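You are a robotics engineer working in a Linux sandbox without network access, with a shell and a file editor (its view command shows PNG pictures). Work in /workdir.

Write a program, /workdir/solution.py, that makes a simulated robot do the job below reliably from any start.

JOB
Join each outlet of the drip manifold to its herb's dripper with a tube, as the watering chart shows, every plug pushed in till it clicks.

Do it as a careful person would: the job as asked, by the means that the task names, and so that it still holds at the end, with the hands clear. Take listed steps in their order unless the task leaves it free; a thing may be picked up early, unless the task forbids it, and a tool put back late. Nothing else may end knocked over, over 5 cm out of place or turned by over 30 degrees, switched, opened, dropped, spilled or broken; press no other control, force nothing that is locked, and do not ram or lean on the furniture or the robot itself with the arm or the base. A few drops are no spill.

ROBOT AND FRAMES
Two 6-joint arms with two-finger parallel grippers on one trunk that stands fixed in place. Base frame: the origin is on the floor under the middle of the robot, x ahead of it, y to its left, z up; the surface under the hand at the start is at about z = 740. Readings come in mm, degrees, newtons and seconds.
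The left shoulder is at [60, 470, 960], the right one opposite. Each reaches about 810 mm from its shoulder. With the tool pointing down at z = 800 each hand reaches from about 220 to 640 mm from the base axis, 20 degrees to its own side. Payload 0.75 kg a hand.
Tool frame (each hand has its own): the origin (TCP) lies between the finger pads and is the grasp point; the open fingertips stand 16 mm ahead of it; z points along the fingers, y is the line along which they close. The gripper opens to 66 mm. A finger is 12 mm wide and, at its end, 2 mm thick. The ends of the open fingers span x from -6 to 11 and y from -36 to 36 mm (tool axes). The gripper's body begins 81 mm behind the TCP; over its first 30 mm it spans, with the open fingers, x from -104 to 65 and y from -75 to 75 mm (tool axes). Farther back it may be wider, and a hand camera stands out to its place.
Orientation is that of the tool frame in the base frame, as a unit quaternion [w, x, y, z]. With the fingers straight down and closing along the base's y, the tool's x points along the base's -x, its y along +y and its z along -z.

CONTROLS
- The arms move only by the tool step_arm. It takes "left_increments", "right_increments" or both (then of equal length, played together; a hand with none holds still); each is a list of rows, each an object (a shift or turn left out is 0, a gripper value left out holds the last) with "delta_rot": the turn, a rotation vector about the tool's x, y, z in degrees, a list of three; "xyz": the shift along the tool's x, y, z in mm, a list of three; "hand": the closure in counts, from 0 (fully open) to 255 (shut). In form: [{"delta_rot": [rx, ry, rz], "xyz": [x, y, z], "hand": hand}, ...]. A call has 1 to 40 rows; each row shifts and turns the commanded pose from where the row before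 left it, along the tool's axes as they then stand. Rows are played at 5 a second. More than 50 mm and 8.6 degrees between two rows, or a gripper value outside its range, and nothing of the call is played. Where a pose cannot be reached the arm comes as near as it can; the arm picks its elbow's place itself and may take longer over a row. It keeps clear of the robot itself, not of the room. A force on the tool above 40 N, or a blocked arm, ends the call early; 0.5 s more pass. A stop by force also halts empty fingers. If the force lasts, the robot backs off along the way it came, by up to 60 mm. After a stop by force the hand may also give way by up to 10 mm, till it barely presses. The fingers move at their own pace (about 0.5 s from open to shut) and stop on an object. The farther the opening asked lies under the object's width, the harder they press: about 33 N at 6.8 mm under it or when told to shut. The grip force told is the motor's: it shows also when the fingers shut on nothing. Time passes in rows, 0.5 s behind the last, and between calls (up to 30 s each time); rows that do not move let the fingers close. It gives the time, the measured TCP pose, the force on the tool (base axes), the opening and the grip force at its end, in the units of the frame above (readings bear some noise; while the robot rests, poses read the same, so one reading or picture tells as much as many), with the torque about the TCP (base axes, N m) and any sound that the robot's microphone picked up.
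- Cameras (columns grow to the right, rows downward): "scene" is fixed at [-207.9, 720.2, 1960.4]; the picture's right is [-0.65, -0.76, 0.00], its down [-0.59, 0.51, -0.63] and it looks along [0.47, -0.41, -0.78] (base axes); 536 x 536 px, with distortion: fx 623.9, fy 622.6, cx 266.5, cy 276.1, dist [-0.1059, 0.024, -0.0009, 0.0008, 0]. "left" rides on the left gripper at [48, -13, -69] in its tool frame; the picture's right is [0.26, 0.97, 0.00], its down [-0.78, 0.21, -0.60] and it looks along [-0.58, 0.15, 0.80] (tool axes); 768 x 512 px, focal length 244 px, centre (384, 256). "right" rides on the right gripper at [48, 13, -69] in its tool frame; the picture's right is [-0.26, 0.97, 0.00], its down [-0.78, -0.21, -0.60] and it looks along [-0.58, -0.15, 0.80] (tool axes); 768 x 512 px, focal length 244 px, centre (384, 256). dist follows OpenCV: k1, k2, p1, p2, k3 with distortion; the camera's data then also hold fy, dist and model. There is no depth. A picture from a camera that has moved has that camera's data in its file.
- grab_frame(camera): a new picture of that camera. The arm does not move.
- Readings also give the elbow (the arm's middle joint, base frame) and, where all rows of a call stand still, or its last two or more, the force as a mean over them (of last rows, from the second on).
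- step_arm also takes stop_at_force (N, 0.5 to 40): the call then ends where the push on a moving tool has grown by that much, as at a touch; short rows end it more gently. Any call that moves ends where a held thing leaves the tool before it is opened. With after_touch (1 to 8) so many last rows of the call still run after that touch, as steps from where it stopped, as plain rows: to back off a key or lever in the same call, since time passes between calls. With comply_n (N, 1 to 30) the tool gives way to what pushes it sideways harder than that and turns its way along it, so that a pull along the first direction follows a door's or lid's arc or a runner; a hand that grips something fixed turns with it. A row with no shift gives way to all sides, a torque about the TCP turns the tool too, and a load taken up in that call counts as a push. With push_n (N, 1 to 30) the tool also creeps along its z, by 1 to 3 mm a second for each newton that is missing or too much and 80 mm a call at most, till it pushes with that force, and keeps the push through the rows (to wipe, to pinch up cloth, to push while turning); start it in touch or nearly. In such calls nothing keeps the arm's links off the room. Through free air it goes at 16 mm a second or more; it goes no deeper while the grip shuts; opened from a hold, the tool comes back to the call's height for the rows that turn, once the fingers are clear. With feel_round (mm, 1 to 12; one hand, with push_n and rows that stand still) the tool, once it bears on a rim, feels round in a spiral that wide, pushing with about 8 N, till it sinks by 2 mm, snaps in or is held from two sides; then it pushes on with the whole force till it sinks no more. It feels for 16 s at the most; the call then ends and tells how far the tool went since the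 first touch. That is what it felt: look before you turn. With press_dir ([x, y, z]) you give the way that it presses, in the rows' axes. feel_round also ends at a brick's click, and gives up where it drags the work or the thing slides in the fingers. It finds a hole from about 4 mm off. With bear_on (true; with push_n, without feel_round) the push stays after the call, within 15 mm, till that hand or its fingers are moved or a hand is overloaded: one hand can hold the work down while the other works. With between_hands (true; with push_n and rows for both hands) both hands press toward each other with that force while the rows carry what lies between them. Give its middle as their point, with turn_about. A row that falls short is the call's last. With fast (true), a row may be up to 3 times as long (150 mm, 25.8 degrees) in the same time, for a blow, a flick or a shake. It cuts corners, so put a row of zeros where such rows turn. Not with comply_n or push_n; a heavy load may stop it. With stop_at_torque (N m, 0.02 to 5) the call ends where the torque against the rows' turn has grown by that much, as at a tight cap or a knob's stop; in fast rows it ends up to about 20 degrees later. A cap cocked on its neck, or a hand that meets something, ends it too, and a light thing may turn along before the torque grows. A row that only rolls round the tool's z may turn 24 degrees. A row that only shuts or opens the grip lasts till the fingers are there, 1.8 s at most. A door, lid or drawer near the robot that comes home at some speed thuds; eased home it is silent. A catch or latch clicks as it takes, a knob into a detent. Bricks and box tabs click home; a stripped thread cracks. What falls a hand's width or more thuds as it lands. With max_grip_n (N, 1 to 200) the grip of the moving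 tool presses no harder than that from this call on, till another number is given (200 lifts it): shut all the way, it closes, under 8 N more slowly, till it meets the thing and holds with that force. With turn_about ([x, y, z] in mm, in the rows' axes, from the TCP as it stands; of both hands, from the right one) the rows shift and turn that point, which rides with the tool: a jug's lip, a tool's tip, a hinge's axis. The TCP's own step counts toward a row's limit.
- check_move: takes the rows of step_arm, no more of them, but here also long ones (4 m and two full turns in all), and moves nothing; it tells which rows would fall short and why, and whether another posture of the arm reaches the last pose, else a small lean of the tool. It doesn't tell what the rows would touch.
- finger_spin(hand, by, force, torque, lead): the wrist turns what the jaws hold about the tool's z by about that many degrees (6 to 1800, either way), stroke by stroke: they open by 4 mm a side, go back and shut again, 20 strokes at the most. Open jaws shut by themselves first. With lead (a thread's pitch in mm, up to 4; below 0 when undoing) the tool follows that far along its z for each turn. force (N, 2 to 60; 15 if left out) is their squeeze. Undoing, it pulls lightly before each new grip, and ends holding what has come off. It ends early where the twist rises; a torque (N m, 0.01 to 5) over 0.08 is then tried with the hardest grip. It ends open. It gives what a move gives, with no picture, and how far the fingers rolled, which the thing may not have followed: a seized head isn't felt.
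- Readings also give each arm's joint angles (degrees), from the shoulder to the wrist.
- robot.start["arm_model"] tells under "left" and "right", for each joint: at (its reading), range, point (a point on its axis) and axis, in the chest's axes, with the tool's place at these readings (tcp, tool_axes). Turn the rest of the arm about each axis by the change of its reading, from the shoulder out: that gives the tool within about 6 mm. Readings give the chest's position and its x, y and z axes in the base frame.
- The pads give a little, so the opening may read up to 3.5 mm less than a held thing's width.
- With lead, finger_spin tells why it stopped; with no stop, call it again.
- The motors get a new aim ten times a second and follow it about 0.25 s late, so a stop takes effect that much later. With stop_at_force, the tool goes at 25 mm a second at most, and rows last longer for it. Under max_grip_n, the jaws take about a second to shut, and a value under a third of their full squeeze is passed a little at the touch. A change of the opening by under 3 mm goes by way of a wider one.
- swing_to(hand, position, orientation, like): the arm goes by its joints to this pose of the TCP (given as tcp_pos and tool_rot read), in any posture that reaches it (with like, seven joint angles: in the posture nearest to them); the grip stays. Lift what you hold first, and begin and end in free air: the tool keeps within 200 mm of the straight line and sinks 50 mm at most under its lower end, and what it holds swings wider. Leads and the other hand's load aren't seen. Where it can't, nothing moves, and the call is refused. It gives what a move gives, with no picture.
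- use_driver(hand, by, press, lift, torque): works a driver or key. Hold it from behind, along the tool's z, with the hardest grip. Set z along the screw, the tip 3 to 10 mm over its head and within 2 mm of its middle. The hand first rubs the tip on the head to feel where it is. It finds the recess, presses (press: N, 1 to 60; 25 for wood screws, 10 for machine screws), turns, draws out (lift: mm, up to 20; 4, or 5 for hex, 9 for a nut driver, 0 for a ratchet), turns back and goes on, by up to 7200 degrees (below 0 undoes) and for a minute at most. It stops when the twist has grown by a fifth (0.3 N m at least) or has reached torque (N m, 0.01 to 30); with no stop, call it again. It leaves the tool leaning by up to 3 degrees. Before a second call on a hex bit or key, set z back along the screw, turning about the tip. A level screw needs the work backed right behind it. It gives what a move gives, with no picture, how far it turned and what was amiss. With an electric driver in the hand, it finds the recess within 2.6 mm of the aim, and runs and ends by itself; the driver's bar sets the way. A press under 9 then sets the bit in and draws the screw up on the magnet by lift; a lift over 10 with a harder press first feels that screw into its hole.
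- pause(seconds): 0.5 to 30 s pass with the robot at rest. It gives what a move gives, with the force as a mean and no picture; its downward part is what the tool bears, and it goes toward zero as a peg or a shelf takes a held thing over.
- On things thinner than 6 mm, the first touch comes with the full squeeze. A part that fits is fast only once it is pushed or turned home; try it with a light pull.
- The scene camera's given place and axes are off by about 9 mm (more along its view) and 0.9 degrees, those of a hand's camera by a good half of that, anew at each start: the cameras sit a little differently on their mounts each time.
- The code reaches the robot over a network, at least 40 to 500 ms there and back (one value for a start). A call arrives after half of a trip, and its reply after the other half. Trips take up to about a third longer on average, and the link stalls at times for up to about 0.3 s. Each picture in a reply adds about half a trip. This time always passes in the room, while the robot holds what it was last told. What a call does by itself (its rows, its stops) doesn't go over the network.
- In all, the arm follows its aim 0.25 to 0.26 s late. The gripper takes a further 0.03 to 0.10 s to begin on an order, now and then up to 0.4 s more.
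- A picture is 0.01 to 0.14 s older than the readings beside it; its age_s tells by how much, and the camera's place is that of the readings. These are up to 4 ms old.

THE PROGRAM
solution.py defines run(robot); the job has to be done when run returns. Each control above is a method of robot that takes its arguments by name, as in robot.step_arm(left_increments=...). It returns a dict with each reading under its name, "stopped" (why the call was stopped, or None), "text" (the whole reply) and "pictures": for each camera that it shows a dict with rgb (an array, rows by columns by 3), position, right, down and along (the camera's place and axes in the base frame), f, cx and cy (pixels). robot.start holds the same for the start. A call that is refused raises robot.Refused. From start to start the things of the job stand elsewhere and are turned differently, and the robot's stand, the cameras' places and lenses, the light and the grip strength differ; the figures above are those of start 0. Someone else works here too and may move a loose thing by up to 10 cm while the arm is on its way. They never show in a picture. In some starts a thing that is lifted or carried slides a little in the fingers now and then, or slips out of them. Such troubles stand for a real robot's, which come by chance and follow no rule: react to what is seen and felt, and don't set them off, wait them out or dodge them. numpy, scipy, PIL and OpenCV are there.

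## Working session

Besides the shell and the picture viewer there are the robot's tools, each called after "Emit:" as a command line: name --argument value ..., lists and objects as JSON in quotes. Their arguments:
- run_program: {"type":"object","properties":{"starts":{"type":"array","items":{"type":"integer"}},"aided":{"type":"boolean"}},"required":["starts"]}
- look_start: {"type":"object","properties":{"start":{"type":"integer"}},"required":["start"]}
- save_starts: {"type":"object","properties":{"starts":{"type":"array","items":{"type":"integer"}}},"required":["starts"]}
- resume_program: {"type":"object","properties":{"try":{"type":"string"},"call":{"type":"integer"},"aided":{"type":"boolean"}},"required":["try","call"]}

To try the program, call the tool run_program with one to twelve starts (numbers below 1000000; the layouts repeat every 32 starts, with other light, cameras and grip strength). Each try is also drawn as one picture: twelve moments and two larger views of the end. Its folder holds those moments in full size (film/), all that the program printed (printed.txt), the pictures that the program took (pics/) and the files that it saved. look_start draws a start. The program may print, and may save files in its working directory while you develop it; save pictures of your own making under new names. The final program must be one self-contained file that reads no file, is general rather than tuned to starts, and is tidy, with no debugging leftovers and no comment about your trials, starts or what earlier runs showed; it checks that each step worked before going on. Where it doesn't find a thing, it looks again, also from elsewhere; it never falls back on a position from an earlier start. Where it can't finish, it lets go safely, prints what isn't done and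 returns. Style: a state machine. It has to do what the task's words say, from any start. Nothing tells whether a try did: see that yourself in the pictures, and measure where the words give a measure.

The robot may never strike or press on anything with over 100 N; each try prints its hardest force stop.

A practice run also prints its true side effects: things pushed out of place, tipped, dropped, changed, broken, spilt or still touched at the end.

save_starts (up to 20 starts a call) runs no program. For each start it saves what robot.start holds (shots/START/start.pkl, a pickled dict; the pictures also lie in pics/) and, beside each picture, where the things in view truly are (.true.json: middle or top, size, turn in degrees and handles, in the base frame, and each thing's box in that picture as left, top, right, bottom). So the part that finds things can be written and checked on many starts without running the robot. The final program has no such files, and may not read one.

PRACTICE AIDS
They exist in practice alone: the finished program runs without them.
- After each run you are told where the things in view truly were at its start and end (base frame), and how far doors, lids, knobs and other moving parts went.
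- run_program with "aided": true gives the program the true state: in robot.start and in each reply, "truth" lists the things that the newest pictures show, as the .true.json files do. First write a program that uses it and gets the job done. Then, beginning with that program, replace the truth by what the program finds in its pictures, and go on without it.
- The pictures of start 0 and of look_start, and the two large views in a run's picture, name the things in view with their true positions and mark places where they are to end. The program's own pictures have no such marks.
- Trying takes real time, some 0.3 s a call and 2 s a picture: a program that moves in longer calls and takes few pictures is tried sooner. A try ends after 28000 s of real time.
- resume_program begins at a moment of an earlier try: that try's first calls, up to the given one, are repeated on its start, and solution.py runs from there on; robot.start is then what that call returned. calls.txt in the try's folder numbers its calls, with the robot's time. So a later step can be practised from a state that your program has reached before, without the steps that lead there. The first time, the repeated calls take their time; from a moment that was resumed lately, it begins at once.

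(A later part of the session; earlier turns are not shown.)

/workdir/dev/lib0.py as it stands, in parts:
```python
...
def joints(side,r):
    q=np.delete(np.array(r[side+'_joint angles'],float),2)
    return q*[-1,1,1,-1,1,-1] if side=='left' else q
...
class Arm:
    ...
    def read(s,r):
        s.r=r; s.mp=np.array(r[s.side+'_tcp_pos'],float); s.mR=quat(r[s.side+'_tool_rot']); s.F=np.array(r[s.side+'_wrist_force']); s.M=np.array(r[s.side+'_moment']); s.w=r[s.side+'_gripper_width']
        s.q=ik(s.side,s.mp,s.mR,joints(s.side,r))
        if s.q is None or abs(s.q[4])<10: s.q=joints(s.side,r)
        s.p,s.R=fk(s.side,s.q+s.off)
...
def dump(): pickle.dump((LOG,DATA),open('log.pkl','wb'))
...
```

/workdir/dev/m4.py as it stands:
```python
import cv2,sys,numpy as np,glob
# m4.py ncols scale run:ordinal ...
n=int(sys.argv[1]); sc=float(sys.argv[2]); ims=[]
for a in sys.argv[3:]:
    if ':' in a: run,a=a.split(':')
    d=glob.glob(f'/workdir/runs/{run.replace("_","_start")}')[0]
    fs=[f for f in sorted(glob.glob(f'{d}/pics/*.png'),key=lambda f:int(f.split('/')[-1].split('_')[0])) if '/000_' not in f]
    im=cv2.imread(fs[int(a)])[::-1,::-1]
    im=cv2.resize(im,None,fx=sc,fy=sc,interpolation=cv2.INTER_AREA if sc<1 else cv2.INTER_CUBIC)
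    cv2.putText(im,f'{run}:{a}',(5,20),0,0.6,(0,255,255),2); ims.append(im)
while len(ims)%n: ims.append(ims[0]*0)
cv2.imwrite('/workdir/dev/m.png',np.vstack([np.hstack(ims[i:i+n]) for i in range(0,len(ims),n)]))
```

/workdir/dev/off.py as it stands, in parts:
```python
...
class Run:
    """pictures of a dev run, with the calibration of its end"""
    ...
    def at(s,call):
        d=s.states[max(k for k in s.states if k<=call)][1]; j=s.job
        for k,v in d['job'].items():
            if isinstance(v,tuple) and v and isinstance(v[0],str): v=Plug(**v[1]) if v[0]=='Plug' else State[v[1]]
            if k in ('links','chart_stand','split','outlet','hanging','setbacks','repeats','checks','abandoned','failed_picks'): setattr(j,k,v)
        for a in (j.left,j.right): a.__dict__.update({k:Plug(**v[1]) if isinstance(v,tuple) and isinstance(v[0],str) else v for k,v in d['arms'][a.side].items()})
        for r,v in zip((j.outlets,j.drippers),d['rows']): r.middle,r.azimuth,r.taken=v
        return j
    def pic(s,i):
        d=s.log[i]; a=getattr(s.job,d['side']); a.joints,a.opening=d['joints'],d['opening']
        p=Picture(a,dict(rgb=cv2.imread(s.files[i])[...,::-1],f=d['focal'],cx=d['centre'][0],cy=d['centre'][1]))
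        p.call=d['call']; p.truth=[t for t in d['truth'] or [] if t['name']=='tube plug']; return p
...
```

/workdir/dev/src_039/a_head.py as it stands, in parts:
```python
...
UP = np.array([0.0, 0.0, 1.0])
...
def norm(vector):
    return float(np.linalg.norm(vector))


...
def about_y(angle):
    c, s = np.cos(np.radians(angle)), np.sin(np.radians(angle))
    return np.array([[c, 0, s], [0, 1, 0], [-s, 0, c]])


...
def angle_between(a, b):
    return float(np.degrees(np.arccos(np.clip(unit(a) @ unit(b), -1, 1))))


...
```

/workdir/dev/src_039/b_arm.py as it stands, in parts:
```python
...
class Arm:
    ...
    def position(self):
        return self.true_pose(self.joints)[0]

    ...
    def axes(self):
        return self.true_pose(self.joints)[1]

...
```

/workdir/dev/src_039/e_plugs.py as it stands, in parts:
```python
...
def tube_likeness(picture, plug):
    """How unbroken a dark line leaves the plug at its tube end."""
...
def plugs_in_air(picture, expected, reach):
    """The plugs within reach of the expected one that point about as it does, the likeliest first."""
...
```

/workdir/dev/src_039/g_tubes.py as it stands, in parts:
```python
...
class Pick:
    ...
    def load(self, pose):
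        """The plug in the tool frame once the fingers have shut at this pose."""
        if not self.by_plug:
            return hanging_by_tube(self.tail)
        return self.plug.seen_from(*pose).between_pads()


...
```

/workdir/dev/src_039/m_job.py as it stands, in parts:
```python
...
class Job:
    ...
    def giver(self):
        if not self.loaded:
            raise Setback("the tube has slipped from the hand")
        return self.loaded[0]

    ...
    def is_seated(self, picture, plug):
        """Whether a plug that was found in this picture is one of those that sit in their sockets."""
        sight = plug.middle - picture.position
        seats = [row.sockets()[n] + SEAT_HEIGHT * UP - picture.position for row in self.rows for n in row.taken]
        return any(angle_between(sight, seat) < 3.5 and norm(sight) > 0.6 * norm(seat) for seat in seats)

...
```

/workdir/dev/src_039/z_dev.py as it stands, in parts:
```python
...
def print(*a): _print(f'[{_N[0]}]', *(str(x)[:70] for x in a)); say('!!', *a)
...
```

```bash
cd /workdir/runs; awk '/== INSERT call 14[0-9]/,/== UNPLUG/' 039_start62/out.txt | cut -c1-230 | head -70; echo ......; awk '/== TAKE call 50[0-9]/,/== INSERT call 5[23][0-9]/' 039_start63/out.txt | cut -c1-260 | tail -32
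```

```text
== INSERT call 145 outlet 2 real 563
146 PIC 48 right (421, 43, 1063, 50) (487, -48, 889, 10)
    plug_in_hand [ 7.8 -0.2  3.9] pitch 64 q=0.58 exp [ 7.4 -0.1  4.6] pitch 64 q=0.61
147 t=276 r3 [526 -24 882] F=[-4 -4  1] w=10.4
148 PIC 49 right (421, 43, 1063, 50) (513, -18, 867, 10)
    plug_in_hand [ 8.1 -0.1  3.4] pitch 63 q=0.64 exp [ 7.8 -0.2  3.9] pitch 64 q=0.58
    socket_top [524.1 -15.3 819. ] moved [-0.6 -1.7  0. ]
149 t=279 r5 [536 -17 873] F=[1 1 2] w=10.4
150 t=280 r2 [535 -18 868] F=[2 0 2] w=10.4
151 t=282 r1 [533 -17 862] F=[-4 -3  2] w=10.4
152 t=284 r3 [533 -17 857] F=[-2 -2  4] w=10.4
    BEAR r d 7 0.0 ---- before [0.2 0.5 2.1] after [-0.3  0.8 -3.1] F [-1.8, -2.1, 3.5] [ 8.1 -0.1  3.4] 63 az 59
153 t=290 r8 [536 -18 849] F=[-4 -3  3] w=10.4 the right tool went since the first touch: [0.2, -0.1, -5.7] heard: snap stopped in row 8 (right hand): it sank and bears again, or is held from two sides; the commanded pose is now t
    FEEL r d snap calls 1 before [-0.3  0.8 -3.1] after [  1.6  -0.9 -11.6] [ 8.1 -0.1  3.4] 63 az 58
154 t=291 r1 [536 -18 849] F=[-2 -3  3] w=10.4
155 t=297 r1 [537 -18 850] F=[0 0 1] w=36.4
156 t=299 r5 [507 -43 851] F=[ 7 11 -8] w=36.4
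157 t=300 r3 [478 -95 911] F=[ 4  8 -4] w=36.4 heard: pop
== CARRY call 157 outlet 2 real 652
158 t=306 r21 [ 337 -260 1032] F=[ 0  0 -3] w=36.4 heard: thud
159 t=309 l13 [389  81 900] F=[-3  4  0] w=12.7
== INSERT call 159 outlet 2 real 677
160 PIC 50 left (386, 94, 879, 41)
    plug_in_hand [ 3.1  0.5 12. ] pitch 68 q=0.64 exp [ 3.3  0.2 12.2] pitch 69 q=0.67
    follow_row [424.8  74.3] -87.5
161 t=312 l4 [397  70 861] F=[0 0 1] w=12.7
162 PIC 51 left
    plug_in_hand [ 3.2  0.4 11.4] pitch 68 q=0.56 exp [ 3.1  0.5 12. ] pitch 68 q=0.64
    socket_top [425.   90.  788.9] moved [ 1.  -1.3 -0.1]
163 t=314 l4 [406  61 845] F=[0 2 3] w=12.7
164 t=316 l2 [405  62 838] F=[1 0 1] w=12.7
165 t=317 l1 [404  63 832] F=[0 0 1] w=12.7
166 t=318 l3 [404  63 831] F=[-3  4  6] w=12.7
    BEAR l o 6 0.0 ---- before [-0.4  0.1  1.2] after [-0.6  0.6 -0.2] F [-2.6, 4.0, 6.5] [ 3.2  0.4 11.4] 68 az 3
167 t=332 l8 [388  64 815] F=[1 0 2] w=12.7 the left tool went since the first touch: [-15.5, 2.2, -15.8] stopped in row 8 (left hand): it sank and bears again, or is held from two sides; the commanded pose is now the measured one
    FEEL l o ---- calls 1 before [-0.6  0.6 -0.2] after [-14.9   3.7 -15.6] [ 3.2  0.4 11.4] 68 az 4
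168 t=333 l1 [388  64 815] F=[-1  0  1] w=12.7
169 t=336 l7 [389  61 827] F=[ 1 -3 -3] w=12.7
    BEAR l o -14 0 ---- before [-14.8   3.6 -15.5] after [-13.7  -0.5  -3.4] F [1.0, -3.0, -3.1] [ 3.2  0.4 11.4] 68 az 3
170 t=337 l2 [388  62 839] F=[ 0 -3 -4] w=12.7
!! INSERT: the plug has not clicked
== RECOVER call 170 outlet 2 real 748
171 t=339
172 t=340 r1 [ 338 -260 1037] F=[-1 -1 -1] w=36.4
== CARRY call 172 outlet 2 real 753
173 t=343 l6 [328  78 927] F=[-1  0 -2] w=12.7
== INSERT call 173 outlet 2 real 759
174 PIC 52 left (323, 91, 906, 53)
    plug_in_hand [ 2.8  0.4 11. ] pitch 67 q=0.44 exp [ 3.2  0.4 11.4] pitch 68 q=0.00
    follow_row [424.8  74.3] -87.5
175 t=347 l8 [399  74 858] F=[-1  0  1] w=12.7
176 PIC 53 left
    plug_in_hand [2.3 0.2 9.6] pitch 102 q=0.50 exp [ 2.8  0.4 11. ] pitch 67 q=0.44
!! INSERT: the plug does not get to its outlet as it sits in the left hand
== RECOVER call 176 outlet 2 real 772
177 t=350
178 t=351 r1 [ 338 -260 1037] F=[0 1 0] w=36.4
== PRESENT call 178 outlet 2 real 779
179 t=359 l34 [298  20 900] F=[-2  2  2] w=12.7
== TAKE call 179 outlet 2 real 799
180 t=364 r23 [357 -59 947] F=[0 0 3] w=36.5
181 t=366 r1 [358 -59 947] F=[0 0 1] w=44.5
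182 t=368 r5 [358   0 961] F=[-2 -3  2] w=44.5
183 t=369 r1 [357   2 960] F=[-3 -3  1] w=0.0
184 t=370 r1 [349   7 960] F=[-4 -2  2] w=43.8
185 t=372 r1 [355  13 963] F=[-7 -5  1] w=43.7
186 t=374 r1 [363  10 964] F=[-3 -4  2] w=0.0
187 t=375 r1 [355  15 964] F=[-6 -3  1] w=43.1
188 t=376 r2 [351  -2 963] F=[ 0  5 -4] w=43.2
189 t=378 r1 [364 -10 965] F=[ 3  3 -4] w=3.6
......
    plugs_in_air [348.4 -53.3 911.4] [-10 -27 -96] q=0.94; [348.4 -53.4 911.3] [-10 -26 -96] q=0.92 exp [353.6 -85.5 894.9] [-11   0 -99] q=1.00
512 t=954 l32 [314 -44 918] F=[-2  6  0] w=65.8
513 PIC 140 left (351, -50, 910, 19) (299, -115, 1176, 62)
    plugs_in_air [352.6 -55.5 910.8] [ -9 -33 -94] q=0.89; [352.6 -55.5 910.7] [ -9 -33 -94] q=0.89; [352.6 -55.5 910.8] [ -8 -33 -94] q=0.89 exp [348.4 -53.3 911.4] [-10 -27 -96] q=0.94
    merged [349.1 -53.6 910.5] [ -9 -32 -94] q=1.00
514 t=956 l1 [314 -45 919] F=[-1  4  1] w=43.8
515 t=957 l3 [334 -61 918] F=[-1  5  2] w=43.8
516 PIC 141 left (351, -50, 910, 19) (299, -115, 1176, 62)
    plugs_in_air [352.2 -54.4 911.1] [-19 -24 -95] q=0.89; [351.2 -53.8 910.9] [ -6 -33 -94] q=0.83; [351.3 -53.8 910.9] [ -6 -33 -94] q=0.83 exp [349.1 -53.6 910.5] [ -9 -32 -94] q=1.00
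    merged [348.9 -52.9 910.6] [-13 -27 -95] q=1.00
517 t=959 l1 [335 -62 918] F=[-2  3  1] w=11.9
518 PIC 142 left (350, -50, 910, 18) (299, -115, 1176, 62)
    plug_in_hand [4.1 0.1 5.8] pitch 71 q=0.53 exp [3.8 0.  6. ] pitch 71 q=1.00
519 t=962 l3 [339  -3 920] F=[ 0 -4 -2] w=11.9
== CARRY call 519 outlet 1 real 2067
520 t=968 l36 [382 292 947] F=[ 3 -1 -1] w=11.2 r36 [ 323  184 1130] F=[ 5 12  1] w=3.1 stops so far: 1 stopped in row 29 (left hand): the arm was blocked; the commanded pose is now the measured one
!! CARRY: a move was stopped: stopped in row 29 (left hand): the arm was blocked; the commanded pose is now the measured one
== RECOVER call 520 outlet 1 real 2087
521 t=970 stops so far: 1
== CARRY call 521 outlet 1 real 2092
522 t=973 l29 [377 296 947] F=[ 3 -2 -1] w=11.2 r29 [ 319  183 1136] F=[1 4 0] w=3.1 stops so far: 2 stopped in row 8 (left hand): the arm was blocked; the commanded pose is now the measured one
!! CARRY: a move was stopped: stopped in row 8 (left hand): the arm was blocked; the commanded pose is now the measured one
== RECOVER call 522 outlet 1 real 2100
523 t=975 stops so far: 2
== CARRY call 523 outlet 1 real 2105
524 t=977 l29 [376 297 941] F=[ 4 -1 -2] w=11.2 r29 [ 319  183 1137] F=[3 4 2] w=3.1 stops so far: 3 stopped in row 8 (left hand): the arm was blocked; the commanded pose is now the measured one
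!! CARRY: a move was stopped: stopped in row 8 (left hand): the arm was blocked; the commanded pose is now the measured one
== RECOVER call 524 outlet 1 real 2112
525 t=979 stops so far: 3
== CARRY call 525 outlet 1 real 2118
526 t=985 l26 [529 315 909] F=[ 6 -1 -1] w=11.2 r26 [ 412  134 1083] F=[ 1  3 -2] w=3.1 stops so far: 3
== INSERT call 526 outlet 1 real 2133
```

```bash
cd /workdir/dev; cat > t48.py <<'EOF'
exec(open('off.py').read())
R=Run('039_start63')
for c in (519,521,523,525,526):
    j=R.at(c)
    print(c,R.states[c][0],*[(a.side,a.joints.round(0),a.position.round(0),a.axes[:,2].round(2)) for a in j.arms],sep='\n   ')
print(j.left.offsets,j.right.offsets)
R=Run('039_start76')
for c in sorted(R.states):
    if 470<c<492:
        j=R.at(c)
        print(c,R.states[c][0],*[(a.side,a.joints.round(0),a.position.round(0),a.axes[:,2].round(2)) for a in j.arms],sep='\n   ')
EOF
python t48.py; ls ../runs/039_start63/film; awk '/== CARRY call 47[0-9]/,/== PRESENT call 4[89]/' ../runs/039_start76/out.txt | cut -c1-260; python m4.py 2 0.8 039_62:48 49 50 039_63:142 143 144
```

```text
519
   CARRY
   ('left', array([ -68.,   23.,  114.,  130.,   34., -154.]), array([348.,   7., 919.]), array([ 0.72, -0.58, -0.38]))
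   ('right', array([ 58.,  19.,  36.,  -1., 100.,   1.]), array([ 319.,  -72., 1206.]), array([ 0.19,  0.31, -0.93]))
521
   CARRY
   ('left', array([ -7.,  -4., 133., -69.,  48., 117.]), array([389., 293., 956.]), array([ 0.3 , -0.75, -0.59]))
   ('right', array([68., 35., 47., -2., 30.,  2.]), array([ 333.,  172., 1117.]), array([ 0.35,  0.82, -0.45]))
523
   CARRY
   ('left', array([ -6.,  -5., 135., -69.,  48., 117.]), array([384., 297., 956.]), array([ 0.32, -0.74, -0.59]))
   ('right', array([69., 34., 48., -1., 29.,  2.]), array([ 329.,  172., 1124.]), array([ 0.34,  0.83, -0.43]))
525
   CARRY
   ('left', array([ -6.,  -4., 135., -70.,  48., 118.]), array([383., 298., 950.]), array([ 0.31, -0.74, -0.6 ]))
   ('right', array([69., 34., 48., -2., 29.,  2.]), array([ 330.,  171., 1125.]), array([ 0.35,  0.83, -0.43]))
526
   INSERT
   ('left', array([ -3.,  20., 110., -73.,  44., 112.]), array([537., 319., 919.]), array([ 0.44, -0.69, -0.58]))
   ('right', array([60., 38., 45., -1., 39.,  2.]), array([ 420.,  121., 1073.]), array([ 0.42,  0.69, -0.59]))
[ 0.82 -0.36  0.01 -3.94  0.09  0.07] [-1.4  -0.1   0.21  1.71  3.45 -2.38]
475
   CARRY
   ('left', array([ -68.,   24.,  122.,  141.,   52., -163.]), array([344.,  31., 927.]), array([ 0.78, -0.6 , -0.17]))
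   ('right', array([ 58.,  19.,  39.,   2., 102.,  -3.]), array([ 312.,  -62., 1192.]), array([ 0.17,  0.29, -0.94]))
476
   INSERT
   ('left', array([ -8.,  17., 119., -88.,  40., 124.]), array([495., 280., 899.]), array([ 0.43, -0.71, -0.57]))
   ('right', array([60., 41., 41.,  3., 33., -2.]), array([ 420.,  156., 1100.]), array([ 0.44,  0.79, -0.43]))
483
   RECOVER
   ('left', array([ -10.,   35.,  117., -121.,   59.,  160.]), array([520., 242., 856.]), array([ 0.51, -0.82, -0.25]))
   ('right', array([60., 43., 40.,  3., 33., -3.]), array([ 417.,  163., 1079.]), array([ 0.43,  0.78, -0.46]))
484
   CARRY
   ('left', array([ -10.,   35.,  117., -122.,   59.,  160.]), array([521., 242., 856.]), array([ 0.51, -0.82, -0.25]))
   ('right', array([60., 43., 40.,  3., 34., -3.]), array([ 416.,  163., 1078.]), array([ 0.42,  0.78, -0.46]))
485
   SWAP
   ('left', array([ -2.,   8., 126., -79.,  46., 124.]), array([457., 315., 925.]), array([ 0.39, -0.71, -0.58]))
   ('right', array([64., 40., 44.,  2., 31., -1.]), array([ 374.,  177., 1092.]), array([ 0.39,  0.81, -0.43]))
489
   PRESENT
   ('left', array([-20., -22., 120.,   1.,  68., -12.]), array([ 331.,  373., 1026.]), array([ 0.23, -0.08, -0.97]))
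   ('right', array([60., -4., 80., -7., 70., 13.]), array([ 307., -102., 1177.]), array([ 0.41,  0.42, -0.81]))
491
   TAKE
   ('left', array([-20., -22., 121.,   1.,  68., -12.]), array([ 330.,  374., 1025.]), array([ 0.23, -0.08, -0.97]))
   ('right', array([ 53.,   1.,  72.,  17.,  70., -25.]), array([ 309.,  -63., 1186.]), array([ 0.16,  0.61, -0.78]))
00_0s.png
01_37s.png
02_76s.png
03_116s.png
04_180s.png
05_251s.png
06_385s.png
07_533s.png
08_699s.png
09_818s.png
10_957s.png
11_1130s.png
== CARRY call 475 outlet 1 real 1868
476 t=753 l36 [491 278 899] F=[ 0 -2  2] w=11.8 r36 [ 419  155 1102] F=[-5 -8 -4] w=3.4
== INSERT call 476 outlet 1 real 1888
477 PIC 128 left (491, 282, 892, 4) (402, 138, 1055, 53)
    plug_in_hand [4.4 0.9 6.4] pitch 76 q=0.67 exp [3.6 0.3 7. ] pitch 70 q=0.69
478 t=755 l3 [519 263 876] F=[-5 -1  3] w=11.8
479 PIC 129 left (519, 267, 869, 4) (403, 138, 1054, 53)
    plug_in_hand [4.7 0.8 5.8] pitch 75 q=0.67 exp [4.4 0.9 6.4] pitch 76 q=0.67
    socket_top [529.2 253.  819. ] moved [ 0.4  1.  -0. ]
480 t=757 l6 [514 236 864] F=[-3 -9  7] w=11.8
481 t=759 l4 [514 238 856] F=[ -4 -16   8] w=11.8
482 t=760 l3 [515 236 850] F=[ -6 -20   8] w=11.8
483 t=762 l4 [516 240 857] F=[ 1 -2  2] w=11.8 stops so far: 1 stopped in row 4 (left hand): the arm was blocked; the commanded pose is now the measured one
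!! INSERT: a move was stopped: stopped in row 4 (left hand): the arm was blocked; the commanded pose is now the measured one
== RECOVER call 483 outlet 1 real 1919
484 t=764 stops so far: 1
== CARRY call 484 outlet 1 real 1924
485 t=767 l14 [453 313 925] F=[  2 -12  -4] w=11.8 r14 [ 374  176 1095] F=[11 22  2] w=3.4 stops so far: 1
!! CARRY: the tube is taut between the hands
== SWAP call 485 outlet 1 real 1934
486 t=773 l27 [372 298 961] F=[-2 -8  0] w=11.8 r27 [ 311  141 1159] F=[ 8 17  2] w=3.4 stops so far: 1
487 t=779 l26 [ 319  113 1021] F=[ -8 -16  -6] w=11.8 r26 [ 290  -79 1181] F=[10 25  6] w=3.4 stops so far: 1
488 t=780 l1 [ 349  137 1021] F=[ 0  0 -2] w=43.9 stops so far: 1
489 t=785 l21 [ 330  375 1025] F=[ 3 -1  1] w=43.9 stops so far: 1
== PRESENT call 489 outlet 1 real 1979
```

View /workdir/dev/m.png

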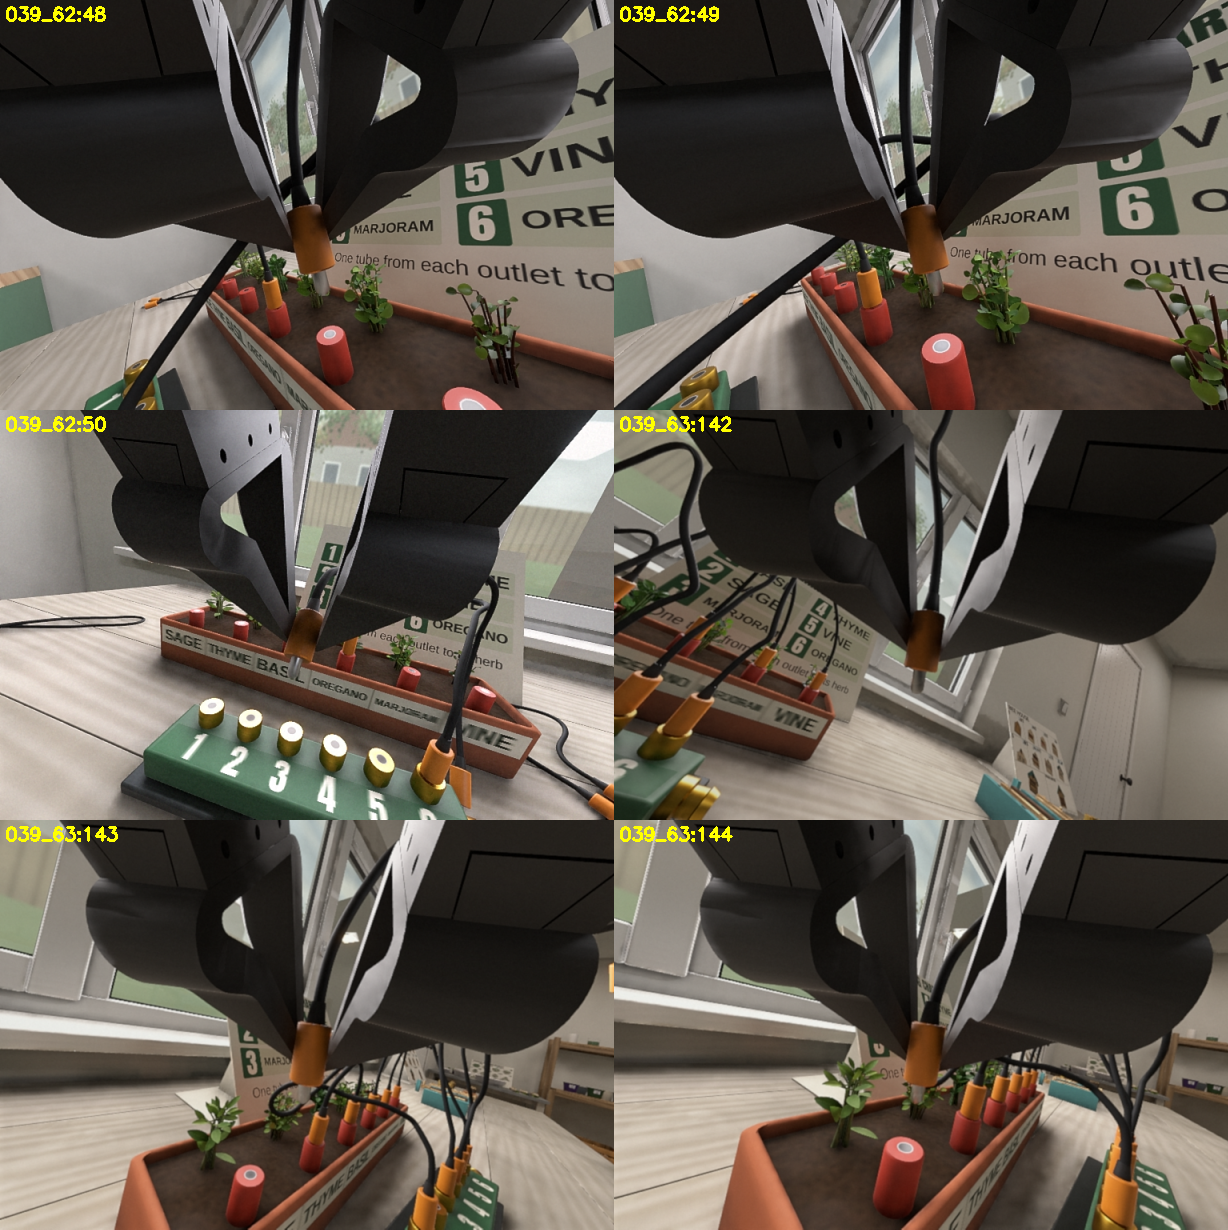

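```bash
cd /workdir/dev; ls ../runs/039_start76/film; python m4.py 3 0.66 039_76:127 128 129 039_90:123 125 129 175 200 201 039_64:56 59 61
```

```text
00_0s.png
01_40s.png
02_83s.png
03_123s.png
04_183s.png
05_257s.png
06_362s.png
07_506s.png
08_704s.png
09_825s.png
10_971s.png
11_1096s.png
```

View /workdir/dev/m.png

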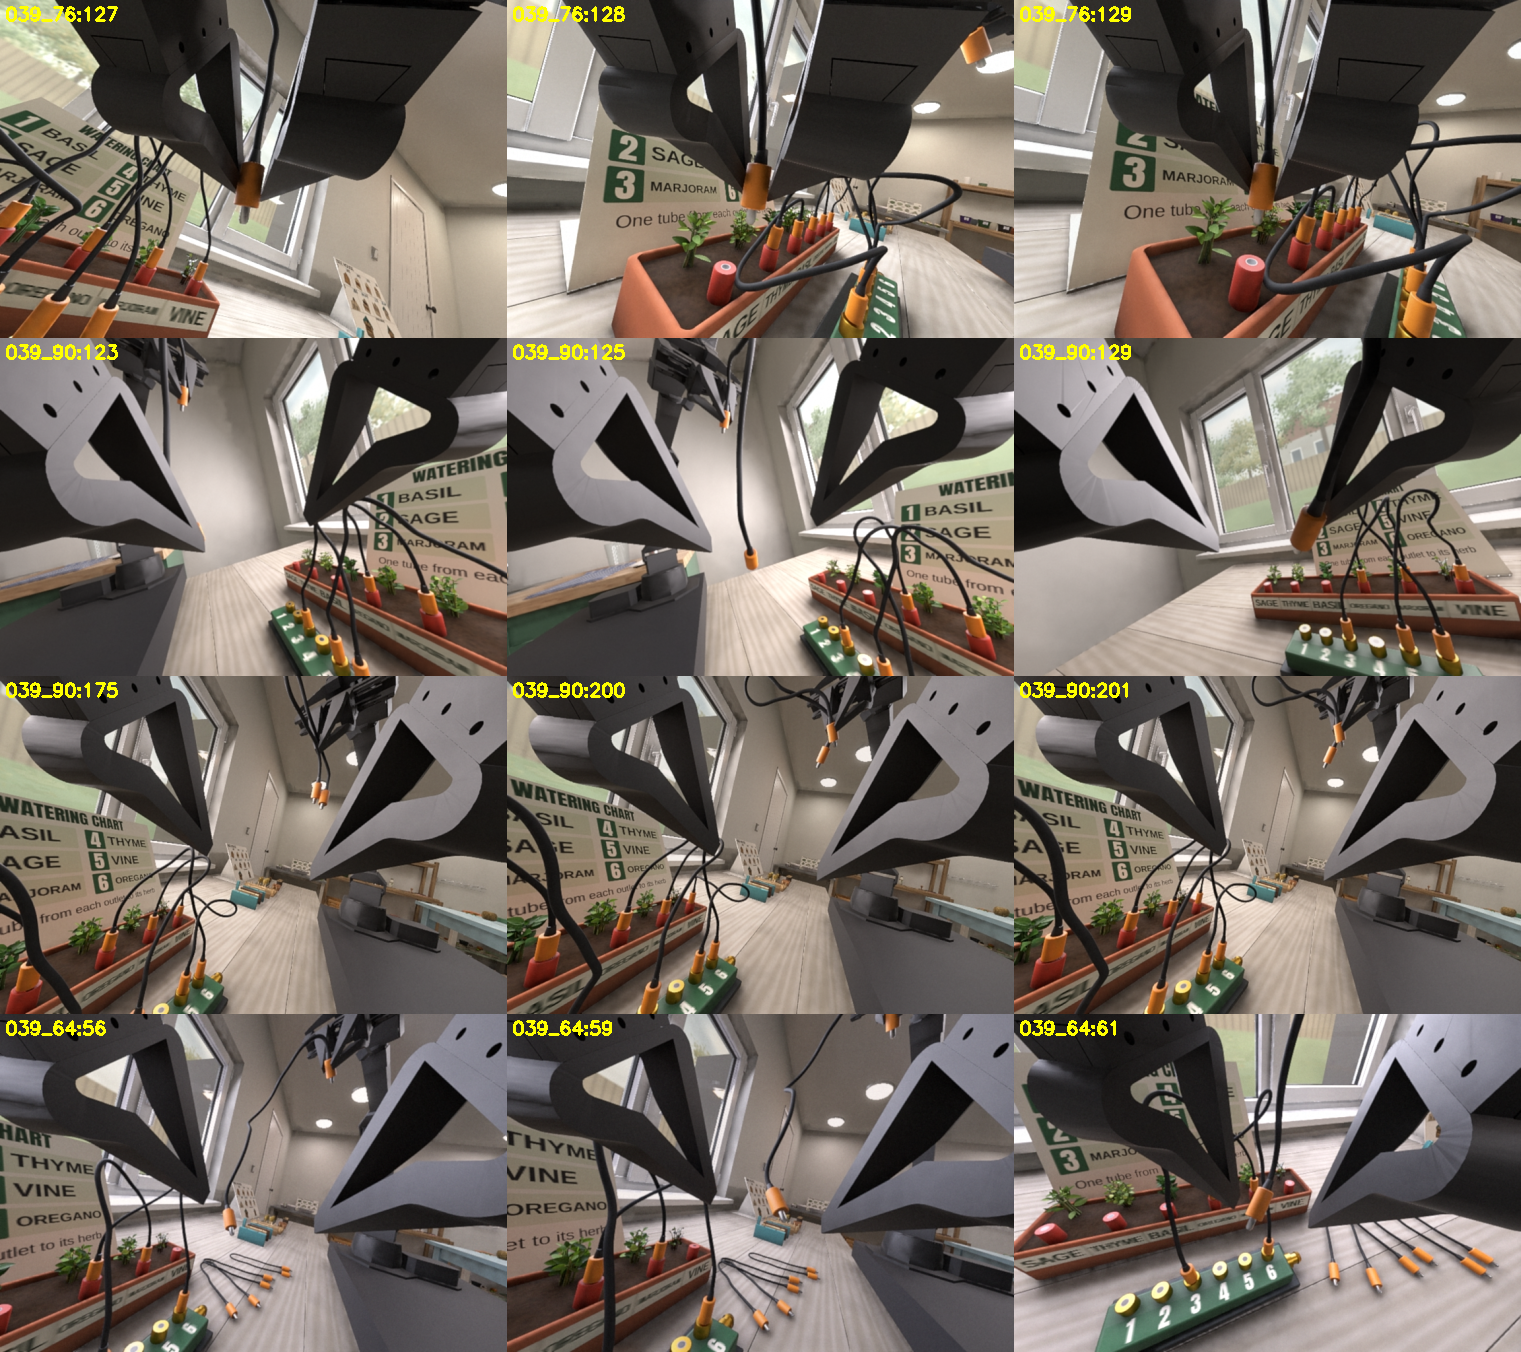

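```bash
cd /workdir/dev; cat > t49.py <<'EOF'
exec(open('off.py').read())
C=pickle.load(open('inhand.pkl','rb'))
def true_pitch(c):
    # axis in tool xz plane with given tilt; use yaw to disambiguate via position of centre
    P=np.arange(0,140,0.5); ax=np.array([c['axes']@(about_y(p)@UP) for p in P])
    tilt=np.degrees(np.arccos(-ax[:,2])); e=np.abs(tilt-c['truth']['tilt'])
    k=np.argmin(tilt); lo=np.argmin(e[:k+1]); hi=k+np.argmin(e[k:])
    return P[lo],P[hi],P[k],tilt[k]
rows=[]
for c in C:
    if c['st']!='INSERT': continue
    lo,hi,k,t0=true_pitch(c)
    rows.append((c,lo,hi,k,t0))
E=[]
for c,lo,hi,k,t0 in rows:
    if c['truth']['tilt']-t0>4 and c['truth']['tilt']>12:
        E.append((c['got'][1]-hi,c['exp'][1]-hi,c['exp'][2],c['got'][2],hi,c['name'],c['i'],c['got'][1]))
A=np.array([e[:5] for e in E]); print(len(A)); ok=A[:,2]>0
print('got',np.percentile(A[ok,0],[1,5,25,50,75,95,99]),'exp',np.percentile(A[ok,1],[1,5,25,50,75,95,99]))
for e in E:
    if abs(e[0])>11 or abs(e[1])>11: print(e)
EOF
python t49.py
```

```text
371
got [-11.5   -5.    -2.    -0.5    1.5    8.    11.62] exp [-17.32  -8.    -3.    -1.5    0.5    4.     8.21]
(np.float64(-3.5), np.float64(-11.5), 0.64, 0.83, np.float64(65.5), '037_start1', 27, 62)
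(np.float64(2.5), np.float64(-19.5), 0.0, 0.78, np.float64(76.5), '037_start3', 30, 79)
(np.float64(-41.5), np.float64(-18.5), 0.69, 0.69, np.float64(76.5), '037_start3', 133, 35)
(np.float64(-15.0), np.float64(-25.0), 0.81, 0.53, np.float64(83.0), '038_start31', 114, 68)
(np.float64(-6.0), np.float64(-15.0), 0.53, 0.53, np.float64(83.0), '038_start31', 115, 77)
(np.float64(13.5), np.float64(0.5), 0.67, 0.67, np.float64(58.5), '038_start35', 125, 72)
(np.float64(5.0), np.float64(19.0), 0.0, 0.81, np.float64(53.0), '038_start35', 127, 58)
(np.float64(0.0), np.float64(-12.0), 0.0, 0.67, np.float64(79.0), '038_start43', 27, 79)
(np.float64(-11.5), np.float64(-10.5), 0.67, 0.64, np.float64(79.5), '039_start62', 50, 68)
(np.float64(-11.5), np.float64(-11.5), 0.64, 0.56, np.float64(79.5), '039_start62', 51, 68)
(np.float64(-24.0), np.float64(-23.0), 0.0, 0.44, np.float64(91.0), '039_start62', 52, 67)
(np.float64(10.5), np.float64(-24.5), 0.44, 0.5, np.float64(91.5), '039_start62', 53, 102)
(np.float64(-15.5), np.float64(-16.5), 0.78, 0.58, np.float64(84.5), '039_start63', 116, 69)
(np.float64(-7.0), np.float64(-16.0), 0.58, 0.61, np.float64(85.0), '039_start63', 117, 78)
(np.float64(-19.0), np.float64(-22.0), 0.0, 0.5, np.float64(92.0), '039_start64', 96, 73)
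(np.float64(12.5), np.float64(-19.5), 0.5, 0.53, np.float64(92.5), '039_start64', 97, 105)
(np.float64(10.0), np.float64(13.0), 0.69, 0.75, np.float64(60.0), '039_start70', 110, 70)
(np.float64(0.0), np.float64(14.0), 0.0, 0.83, np.float64(57.0), '039_start76', 80, 57)
(np.float64(23.0), np.float64(-2.0), 0.61, 0.64, np.float64(60.0), '039_start90', 119, 83)
(np.float64(21.0), np.float64(0.0), 0.61, 0.67, np.float64(57.0), '039_start90', 244, 78)
```

```bash
cd /workdir/dev; awk '/== TAKE call 208/,/== LET_GO/' ../runs/039_start90/out.txt | grep -E 'PIC|plugs_in_air|!!' | cut -c1-200 | head -40; python m4.py 3 0.66 039_90:63 66 69 039_75:73 81 86 039_80:41 45 46
```

```text
211 PIC 63 left (234, -11, 974, 18) (289, -64, 1187, 47)
    plugs_in_air [317.1   1.5 879.3] [  9 -85 -53] q=0.44; [318.3  -7.8 874.6] [ 10 -81 -58] q=0.44 exp [327.5  -7.8 945. ] [   0    0 -100] q=1.00
212 PIC 64 left (234, -11, 974, 18) (289, -64, 1187, 47)
    plugs_in_air [316.    2.2 880.4] [ 10 -86 -51] q=0.69; [311.4  29.7 896.6] [ 18 -84 -51] q=0.75; [307.8  44.8 904.5] [ 12 -86 -49] q=0.81; [337.1  27.7 904.2] [ 25 -87 -42] q=0.47 exp [317.1   1.5
214 PIC 65 left (234, -11, 974, 18) (290, -64, 1187, 47)
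    plugs_in_air [314.2   9.6 884.6] [  7 -86 -50] q=0.78; [340.8  14.4 896.8] [ 27 -87 -42] q=0.58 exp [317.1   1.5 879.3] [  9 -85 -53] q=0.44
!! TAKE: the plug hangs too near the manifold
222 PIC 66 left (287, -63, 1213, 40)
    plugs_in_air [315.2 -30.1 860.1] [  6 -77 -63] q=0.50 exp [311.6  -1.2 945. ] [   0    0 -100] q=1.00
223 PIC 67 left (287, -62, 1213, 40)
    plugs_in_air [324.5 -71.2 838.7] [ -3 -65 -76] q=0.58; [321.6 -58.3 845.4] [ -2 -70 -71] q=0.47; [327.1 -82.9 832.1] [ -4 -60 -80] q=0.44 exp [315.2 -30.1 860.1] [  6 -77 -63] q=0.50
225 PIC 68 left (287, -62, 1213, 40)
    plugs_in_air [314.  -24.9 862.5] [  9 -80 -59] q=0.69; [316.8 -37.5 855.9] [ 10 -75 -65] q=0.61; [316.9 -38.9 855.8] [ 11 -75 -66] q=0.58 exp [315.2 -30.1 860.1] [  6 -77 -63] q=0.50
!! TAKE: the plug hangs too near the manifold
233 PIC 69 left (222, -42, 1062, 19) (291, -60, 1262, 28)
    plugs_in_air [379.9 -69.3 851.7] [ 41 -69 -60] q=0.78; [373.8 -47.8 861.5] [ 32 -73 -60] q=0.69; [334.9 -44.8 852. ] [-10 -72 -69] q=0.47 exp [311.6  -1.2 945. ] [   0    0 -100] q=1.00
234 PIC 70 left (223, -42, 1062, 19) (291, -60, 1262, 28)
    plugs_in_air [387.5 -97.7 838.2] [ 42 -62 -67] q=0.64; [ 391.6 -113.4  830.8] [ 45 -56 -70] q=0.64; [ 389.7 -107.1  833.6] [ 42 -57 -70] q=0.56 exp [379.9 -69.3 851.7] [ 41 -69 -60] q=0.78
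236 PIC 71 left (223, -42, 1062, 19) (291, -60, 1262, 28)
    plugs_in_air [404.3 -43.8 883.6] [ 28 -90 -35] q=0.78; [ 390.4 -107.   834.1] [ 40 -60 -70] q=0.64; [ 390.  -106.6  834.4] [ 43 -56 -71] q=0.61; [335.2 -47.5 851.6] [ 29 -94 -20] q=0.58; [ 392.8 -
238 PIC 72 left (223, -42, 1062, 19) (291, -60, 1262, 28)
    plugs_in_air [ 428.3 -105.5  859.2] [ 24 -90 -37] q=0.81; [374.7 -51.2 860.2] [ 34 -71 -62] q=0.58; [ 392.2 -114.6  830.5] [ 43 -56 -71] q=0.64; [398.  -27.6 890.7] [ 33 -87 -36] q=0.64; [ 394.2 -
!! TAKE: the plug hangs too near the manifold
246 PIC 73 left (255, -59, 1261, 14)
    plugs_in_air [309.2 -34.1 855.6] [ 11 -76 -64] q=0.50; [301.5 -81.5 921.1] [ 65   3 -76] q=0.47 exp [294.5   1.  945. ] [   0    0 -100] q=1.00
247 PIC 74 left (255, -59, 1261, 14)
    plugs_in_air [302.9 -84.2 920.6] [ 66 -24 -71] q=0.61; [304.4 -91.5 918.7] [ 71  12 -70] q=0.56 exp [301.5 -81.5 921.1] [ 65   3 -76] q=0.47
249 PIC 75 left (256, -59, 1261, 14)
    plugs_in_air [302.4 -84.5 921.4] [ 66  10 -75] q=0.50; [301.1 -78.2 923.1] [ 67  13 -73] q=0.47 exp [301.5 -81.5 921.1] [ 65   3 -76] q=0.47
251 PIC 76 left (255, -59, 1261, 14)
    plugs_in_air  exp [302.4 -84.5 921.4] [ 47   7 -88] q=1.00
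253 PIC 77 left (255, -59, 1261, 14)
    plugs_in_air  exp [302.4 -84.5 921.4] [ 47   7 -88] q=1.00
!! TAKE: the hanging plug is not seen
```

View /workdir/dev/m.png

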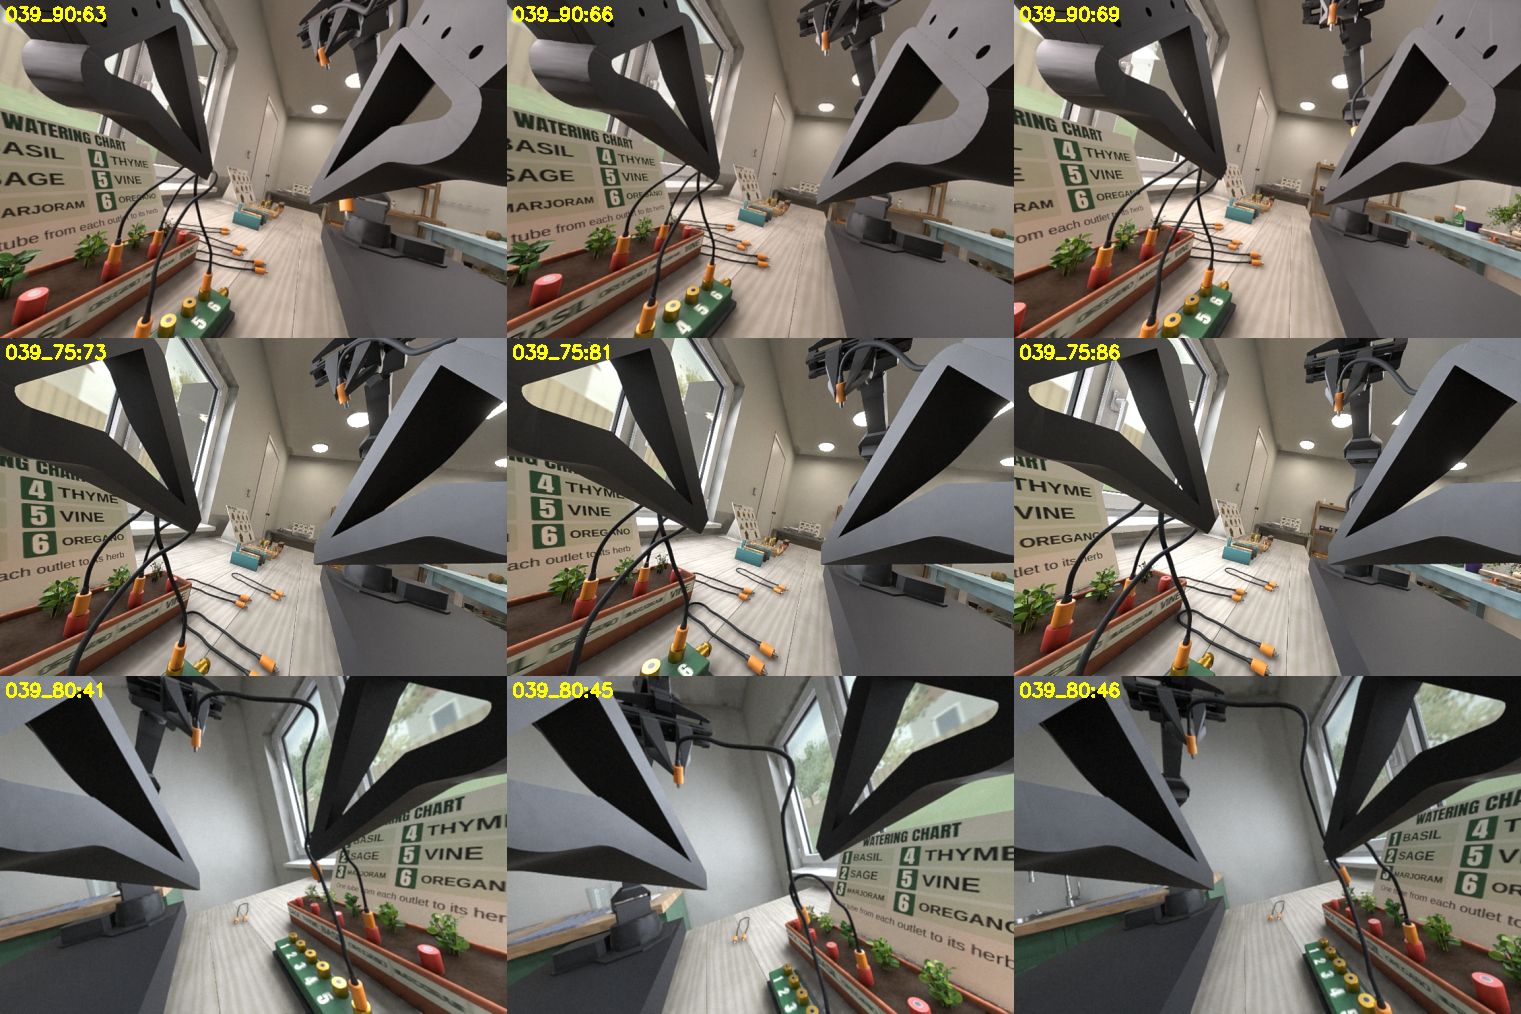

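```bash
cd /workdir/dev; cat > t50.py <<'EOF'
exec(open('off.py').read())
import re
half=int(sys.argv[1]); out=[]
for d in sorted(glob.glob('/workdir/runs/03[789]_start*'))[half::2]:
    name=d.split('/')[-1]; R=Run(name); t=open(d+'/out.txt').read()
    for m in re.finditer(r'MEET .*\n== TAKE call (\d+).*\n(?:\d+ t=.*\n)*\d+ PIC (\d+)',t):
        j=R.at(int(m[1])); i=int(m[2]); p=R.pic(i); giver=p.arm.partner
        if giver.load is None: continue
        top=giver.position[2]-max(100,0.8*giver.load.middle[0]+30)
        tr=[x for x in p.truth if 845<x['centre'][2]<top+10]
        for plug in plugs_in_air(p,j.hanging,140):
            if not(805<plug.middle[2]<top and plug.axis[2]<-0.45) or j.is_seated(p,plug): continue
            tube=tube_likeness(p,plug)
            real=any(angle_between(plug.middle-p.position,np.array(x['centre'])-p.position)<7 for x in tr)
            out.append((name,i,real,plug.quality,tube,plug.axis[2],norm(plug.middle-j.hanging.middle),norm(plug.middle-p.position),plug.middle[2]))
pickle.dump(out,open(f'cand{half}.pkl','wb'))
EOF
python t50.py 0 & python t50.py 1; wait; cat > t51.py <<'EOF'
import pickle,numpy as np,collections
C=pickle.load(open('cand0.pkl','rb'))+pickle.load(open('cand1.pkl','rb'))
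G=collections.defaultdict(list)
for c in C:
    if c[4]>0.2: G[c[:2]].append(c)
best=[max(v,key=lambda c:3*c[3]+2*c[4]-c[6]/140) for v in G.values()]
T=np.array([c[3:] for c in best if c[2]]); print(len(best),len(T)); np.set_printoptions(precision=2,suppress=True)
print(np.percentile(T,[1,5,10,50,90,99],axis=0))
rate=lambda c:3*c[3]+2*c[4]-c[6]/140
print('true rates',np.percentile([rate(c) for c in best if c[2]],[1,3,5,10,25,50]))
print('true rates2',np.percentile([rate(c)-2*c[5] for c in best if c[2]],[1,3,5,10,25,50]))
for c in best:
    if not c[2]: print(c[0],c[1],np.round(c[3:],2),round(rate(c),2),round(rate(c)-2*c[5],2))
EOF
python t51.py
```

```text
314 265
[[   0.5     0.3    -1.      6.92  152.84  865.16]
 [   0.64    0.5    -1.     18.55  161.39  896.16]
 [   0.67    0.54   -1.     23.66  167.13  909.65]
 [   0.81    0.74   -0.98   42.34  210.66  939.36]
 [   0.92    0.79   -0.87   69.01  250.8   971.72]
 [   0.97    0.83   -0.57  128.05  303.54 1022.19]]
true rates [2.08 2.49 2.63 2.99 3.27 3.55]
true rates2 [3.7  4.22 4.42 4.82 5.16 5.49]
037_start11 81 [  0.83   0.79  -0.98  30.08 223.38 946.78] 3.87 5.82
037_start14 117 [  0.75   0.51  -0.99   9.35 202.96 966.21] 3.2 5.19
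037_start3 105 [  0.75   0.53  -0.99   7.08 205.32 970.29] 3.26 5.24
037_start6 80 [  0.89   0.56  -0.99   6.9  192.62 973.69] 3.73 5.72
037_start8 63 [  0.64   0.55  -0.98   8.82 189.76 973.67] 2.96 4.93
038_start29 96 [  0.83   0.78  -0.98  33.29 212.39 942.62] 3.82 5.78
038_start34 64 [  0.83   0.78  -1.    31.36 213.58 944.99] 3.84 5.83
038_start37 64 [  0.83   0.74  -0.99  28.93 223.21 947.41] 3.78 5.77
038_start39 107 [  0.83   0.77  -0.98  35.02 214.85 941.87] 3.79 5.74
038_start46 116 [  0.86   0.77  -0.98  41.11 207.65 936.3 ] 3.83 5.79
039_start62 141 [  0.69   0.53  -0.62 118.26 281.12 855.62] 2.29 3.52
039_start62 178 [  0.81   0.79  -0.99  30.   220.13 946.02] 3.79 5.77
039_start64 108 [  0.81   0.75  -0.99  24.7  209.61 950.98] 3.74 5.71
039_start75 81 [  0.56   0.5   -0.77 103.71 295.53 921.31] 1.93 3.47
039_start75 86 [  0.69   0.23  -0.68 121.07 289.99 852.57] 1.68 3.04
039_start75 123 [  0.75   0.77  -0.99  26.94 207.07 949.06] 3.59 5.57
039_start80 139 [  0.78   0.74  -1.    31.92 222.75 943.62] 3.59 5.58
039_start87 110 [  0.78   0.71  -0.99  27.07 216.75 949.17] 3.56 5.54
037_start12 90 [  0.69   0.71  -0.98  25.3  203.08 951.74] 3.32 5.28
037_start23 43 [  0.69   0.71  -0.99 114.15 232.44 833.46] 2.68 4.66
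037_start23 51 [  0.78   0.7   -0.98 122.45 247.99 827.32] 2.85 4.81
037_start23 56 [  0.44   0.78  -0.98 111.25 219.16 840.51] 2.1 4.05
037_start23 132 [  0.83   0.53  -1.    10.48 202.07 964.55] 3.48 5.47
037_start4 68 [  0.83   0.51  -1.     3.94 203.8  973.  ] 3.48 5.47
037_start7 117 [  0.72   0.73  -0.99  34.12 212.34 941.56] 3.39 5.37
037_start9 89 [  0.86   0.55  -0.99  10.93 212.3  964.86] 3.61 5.6
038_start30 89 [   0.58    0.46   -0.51  133.21  151.4  1078.11] 1.72 2.75
038_start30 112 [   0.56    0.49   -0.48  122.45  178.9  1088.25] 1.77 2.74
038_start30 142 [  0.78   0.76  -0.98  34.91 211.61 941.9 ] 3.6 5.55
038_start38 76 [  0.83   0.72  -0.99  29.45 217.71 946.13] 3.73 5.71
038_start38 115 [  0.56   0.37  -0.94 103.17 304.1  944.05] 1.67 3.54
038_start43 83 [  0.83   0.78  -0.97  32.23 220.02 946.72] 3.84 5.78
038_start55 108 [  0.72   0.74  -0.98  33.31 224.96 942.67] 3.4 5.37
039_start63 85 [  0.86   0.78  -1.    49.37 233.24 932.68] 3.79 5.78
039_start67 98 [  0.86   0.78  -0.98  27.19 222.08 948.35] 3.94 5.91
039_start72 76 [  0.75   0.74  -0.98  28.96 216.78 948.67] 3.52 5.47
039_start76 85 [  0.67   0.75  -0.99  29.55 219.34 946.61] 3.28 5.27
039_start76 97 [  0.72   0.79  -1.   108.07 296.35 887.87] 2.97 4.97
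039_start84 62 [  0.64   0.67  -0.98  26.64 212.73 949.24] 3.07 5.03
039_start90 63 [  0.44   0.59  -0.53  67.15 218.22 879.32] 2.03 3.09
039_start90 66 [  0.5    0.43  -0.63  89.77 263.15 860.05] 1.72 2.98
039_start90 69 [  0.78   0.27  -0.6  134.16 310.21 851.74] 1.92 3.12
039_start90 73 [  0.47   0.45  -0.76  86.14 292.62 921.1 ] 1.71 3.23
039_start90 154 [  0.89   0.73  -0.99  31.12 217.83 944.16] 3.91 5.88
039_start90 175 [  0.56   0.43  -0.85  84.81 288.33 943.43] 1.91 3.6
039_start90 190 [  0.5    0.45  -0.8   76.23 279.59 946.78] 1.85 3.45
039_start90 200 [  0.47   0.46  -0.83 106.09 309.5  916.22] 1.58 3.24
039_start90 211 [  0.58   0.43  -0.8  105.7  310.93 919.  ] 1.86 3.46
039_start90 216 [  0.53   0.34  -0.74 120.56 327.42 913.09] 1.41 2.89
```

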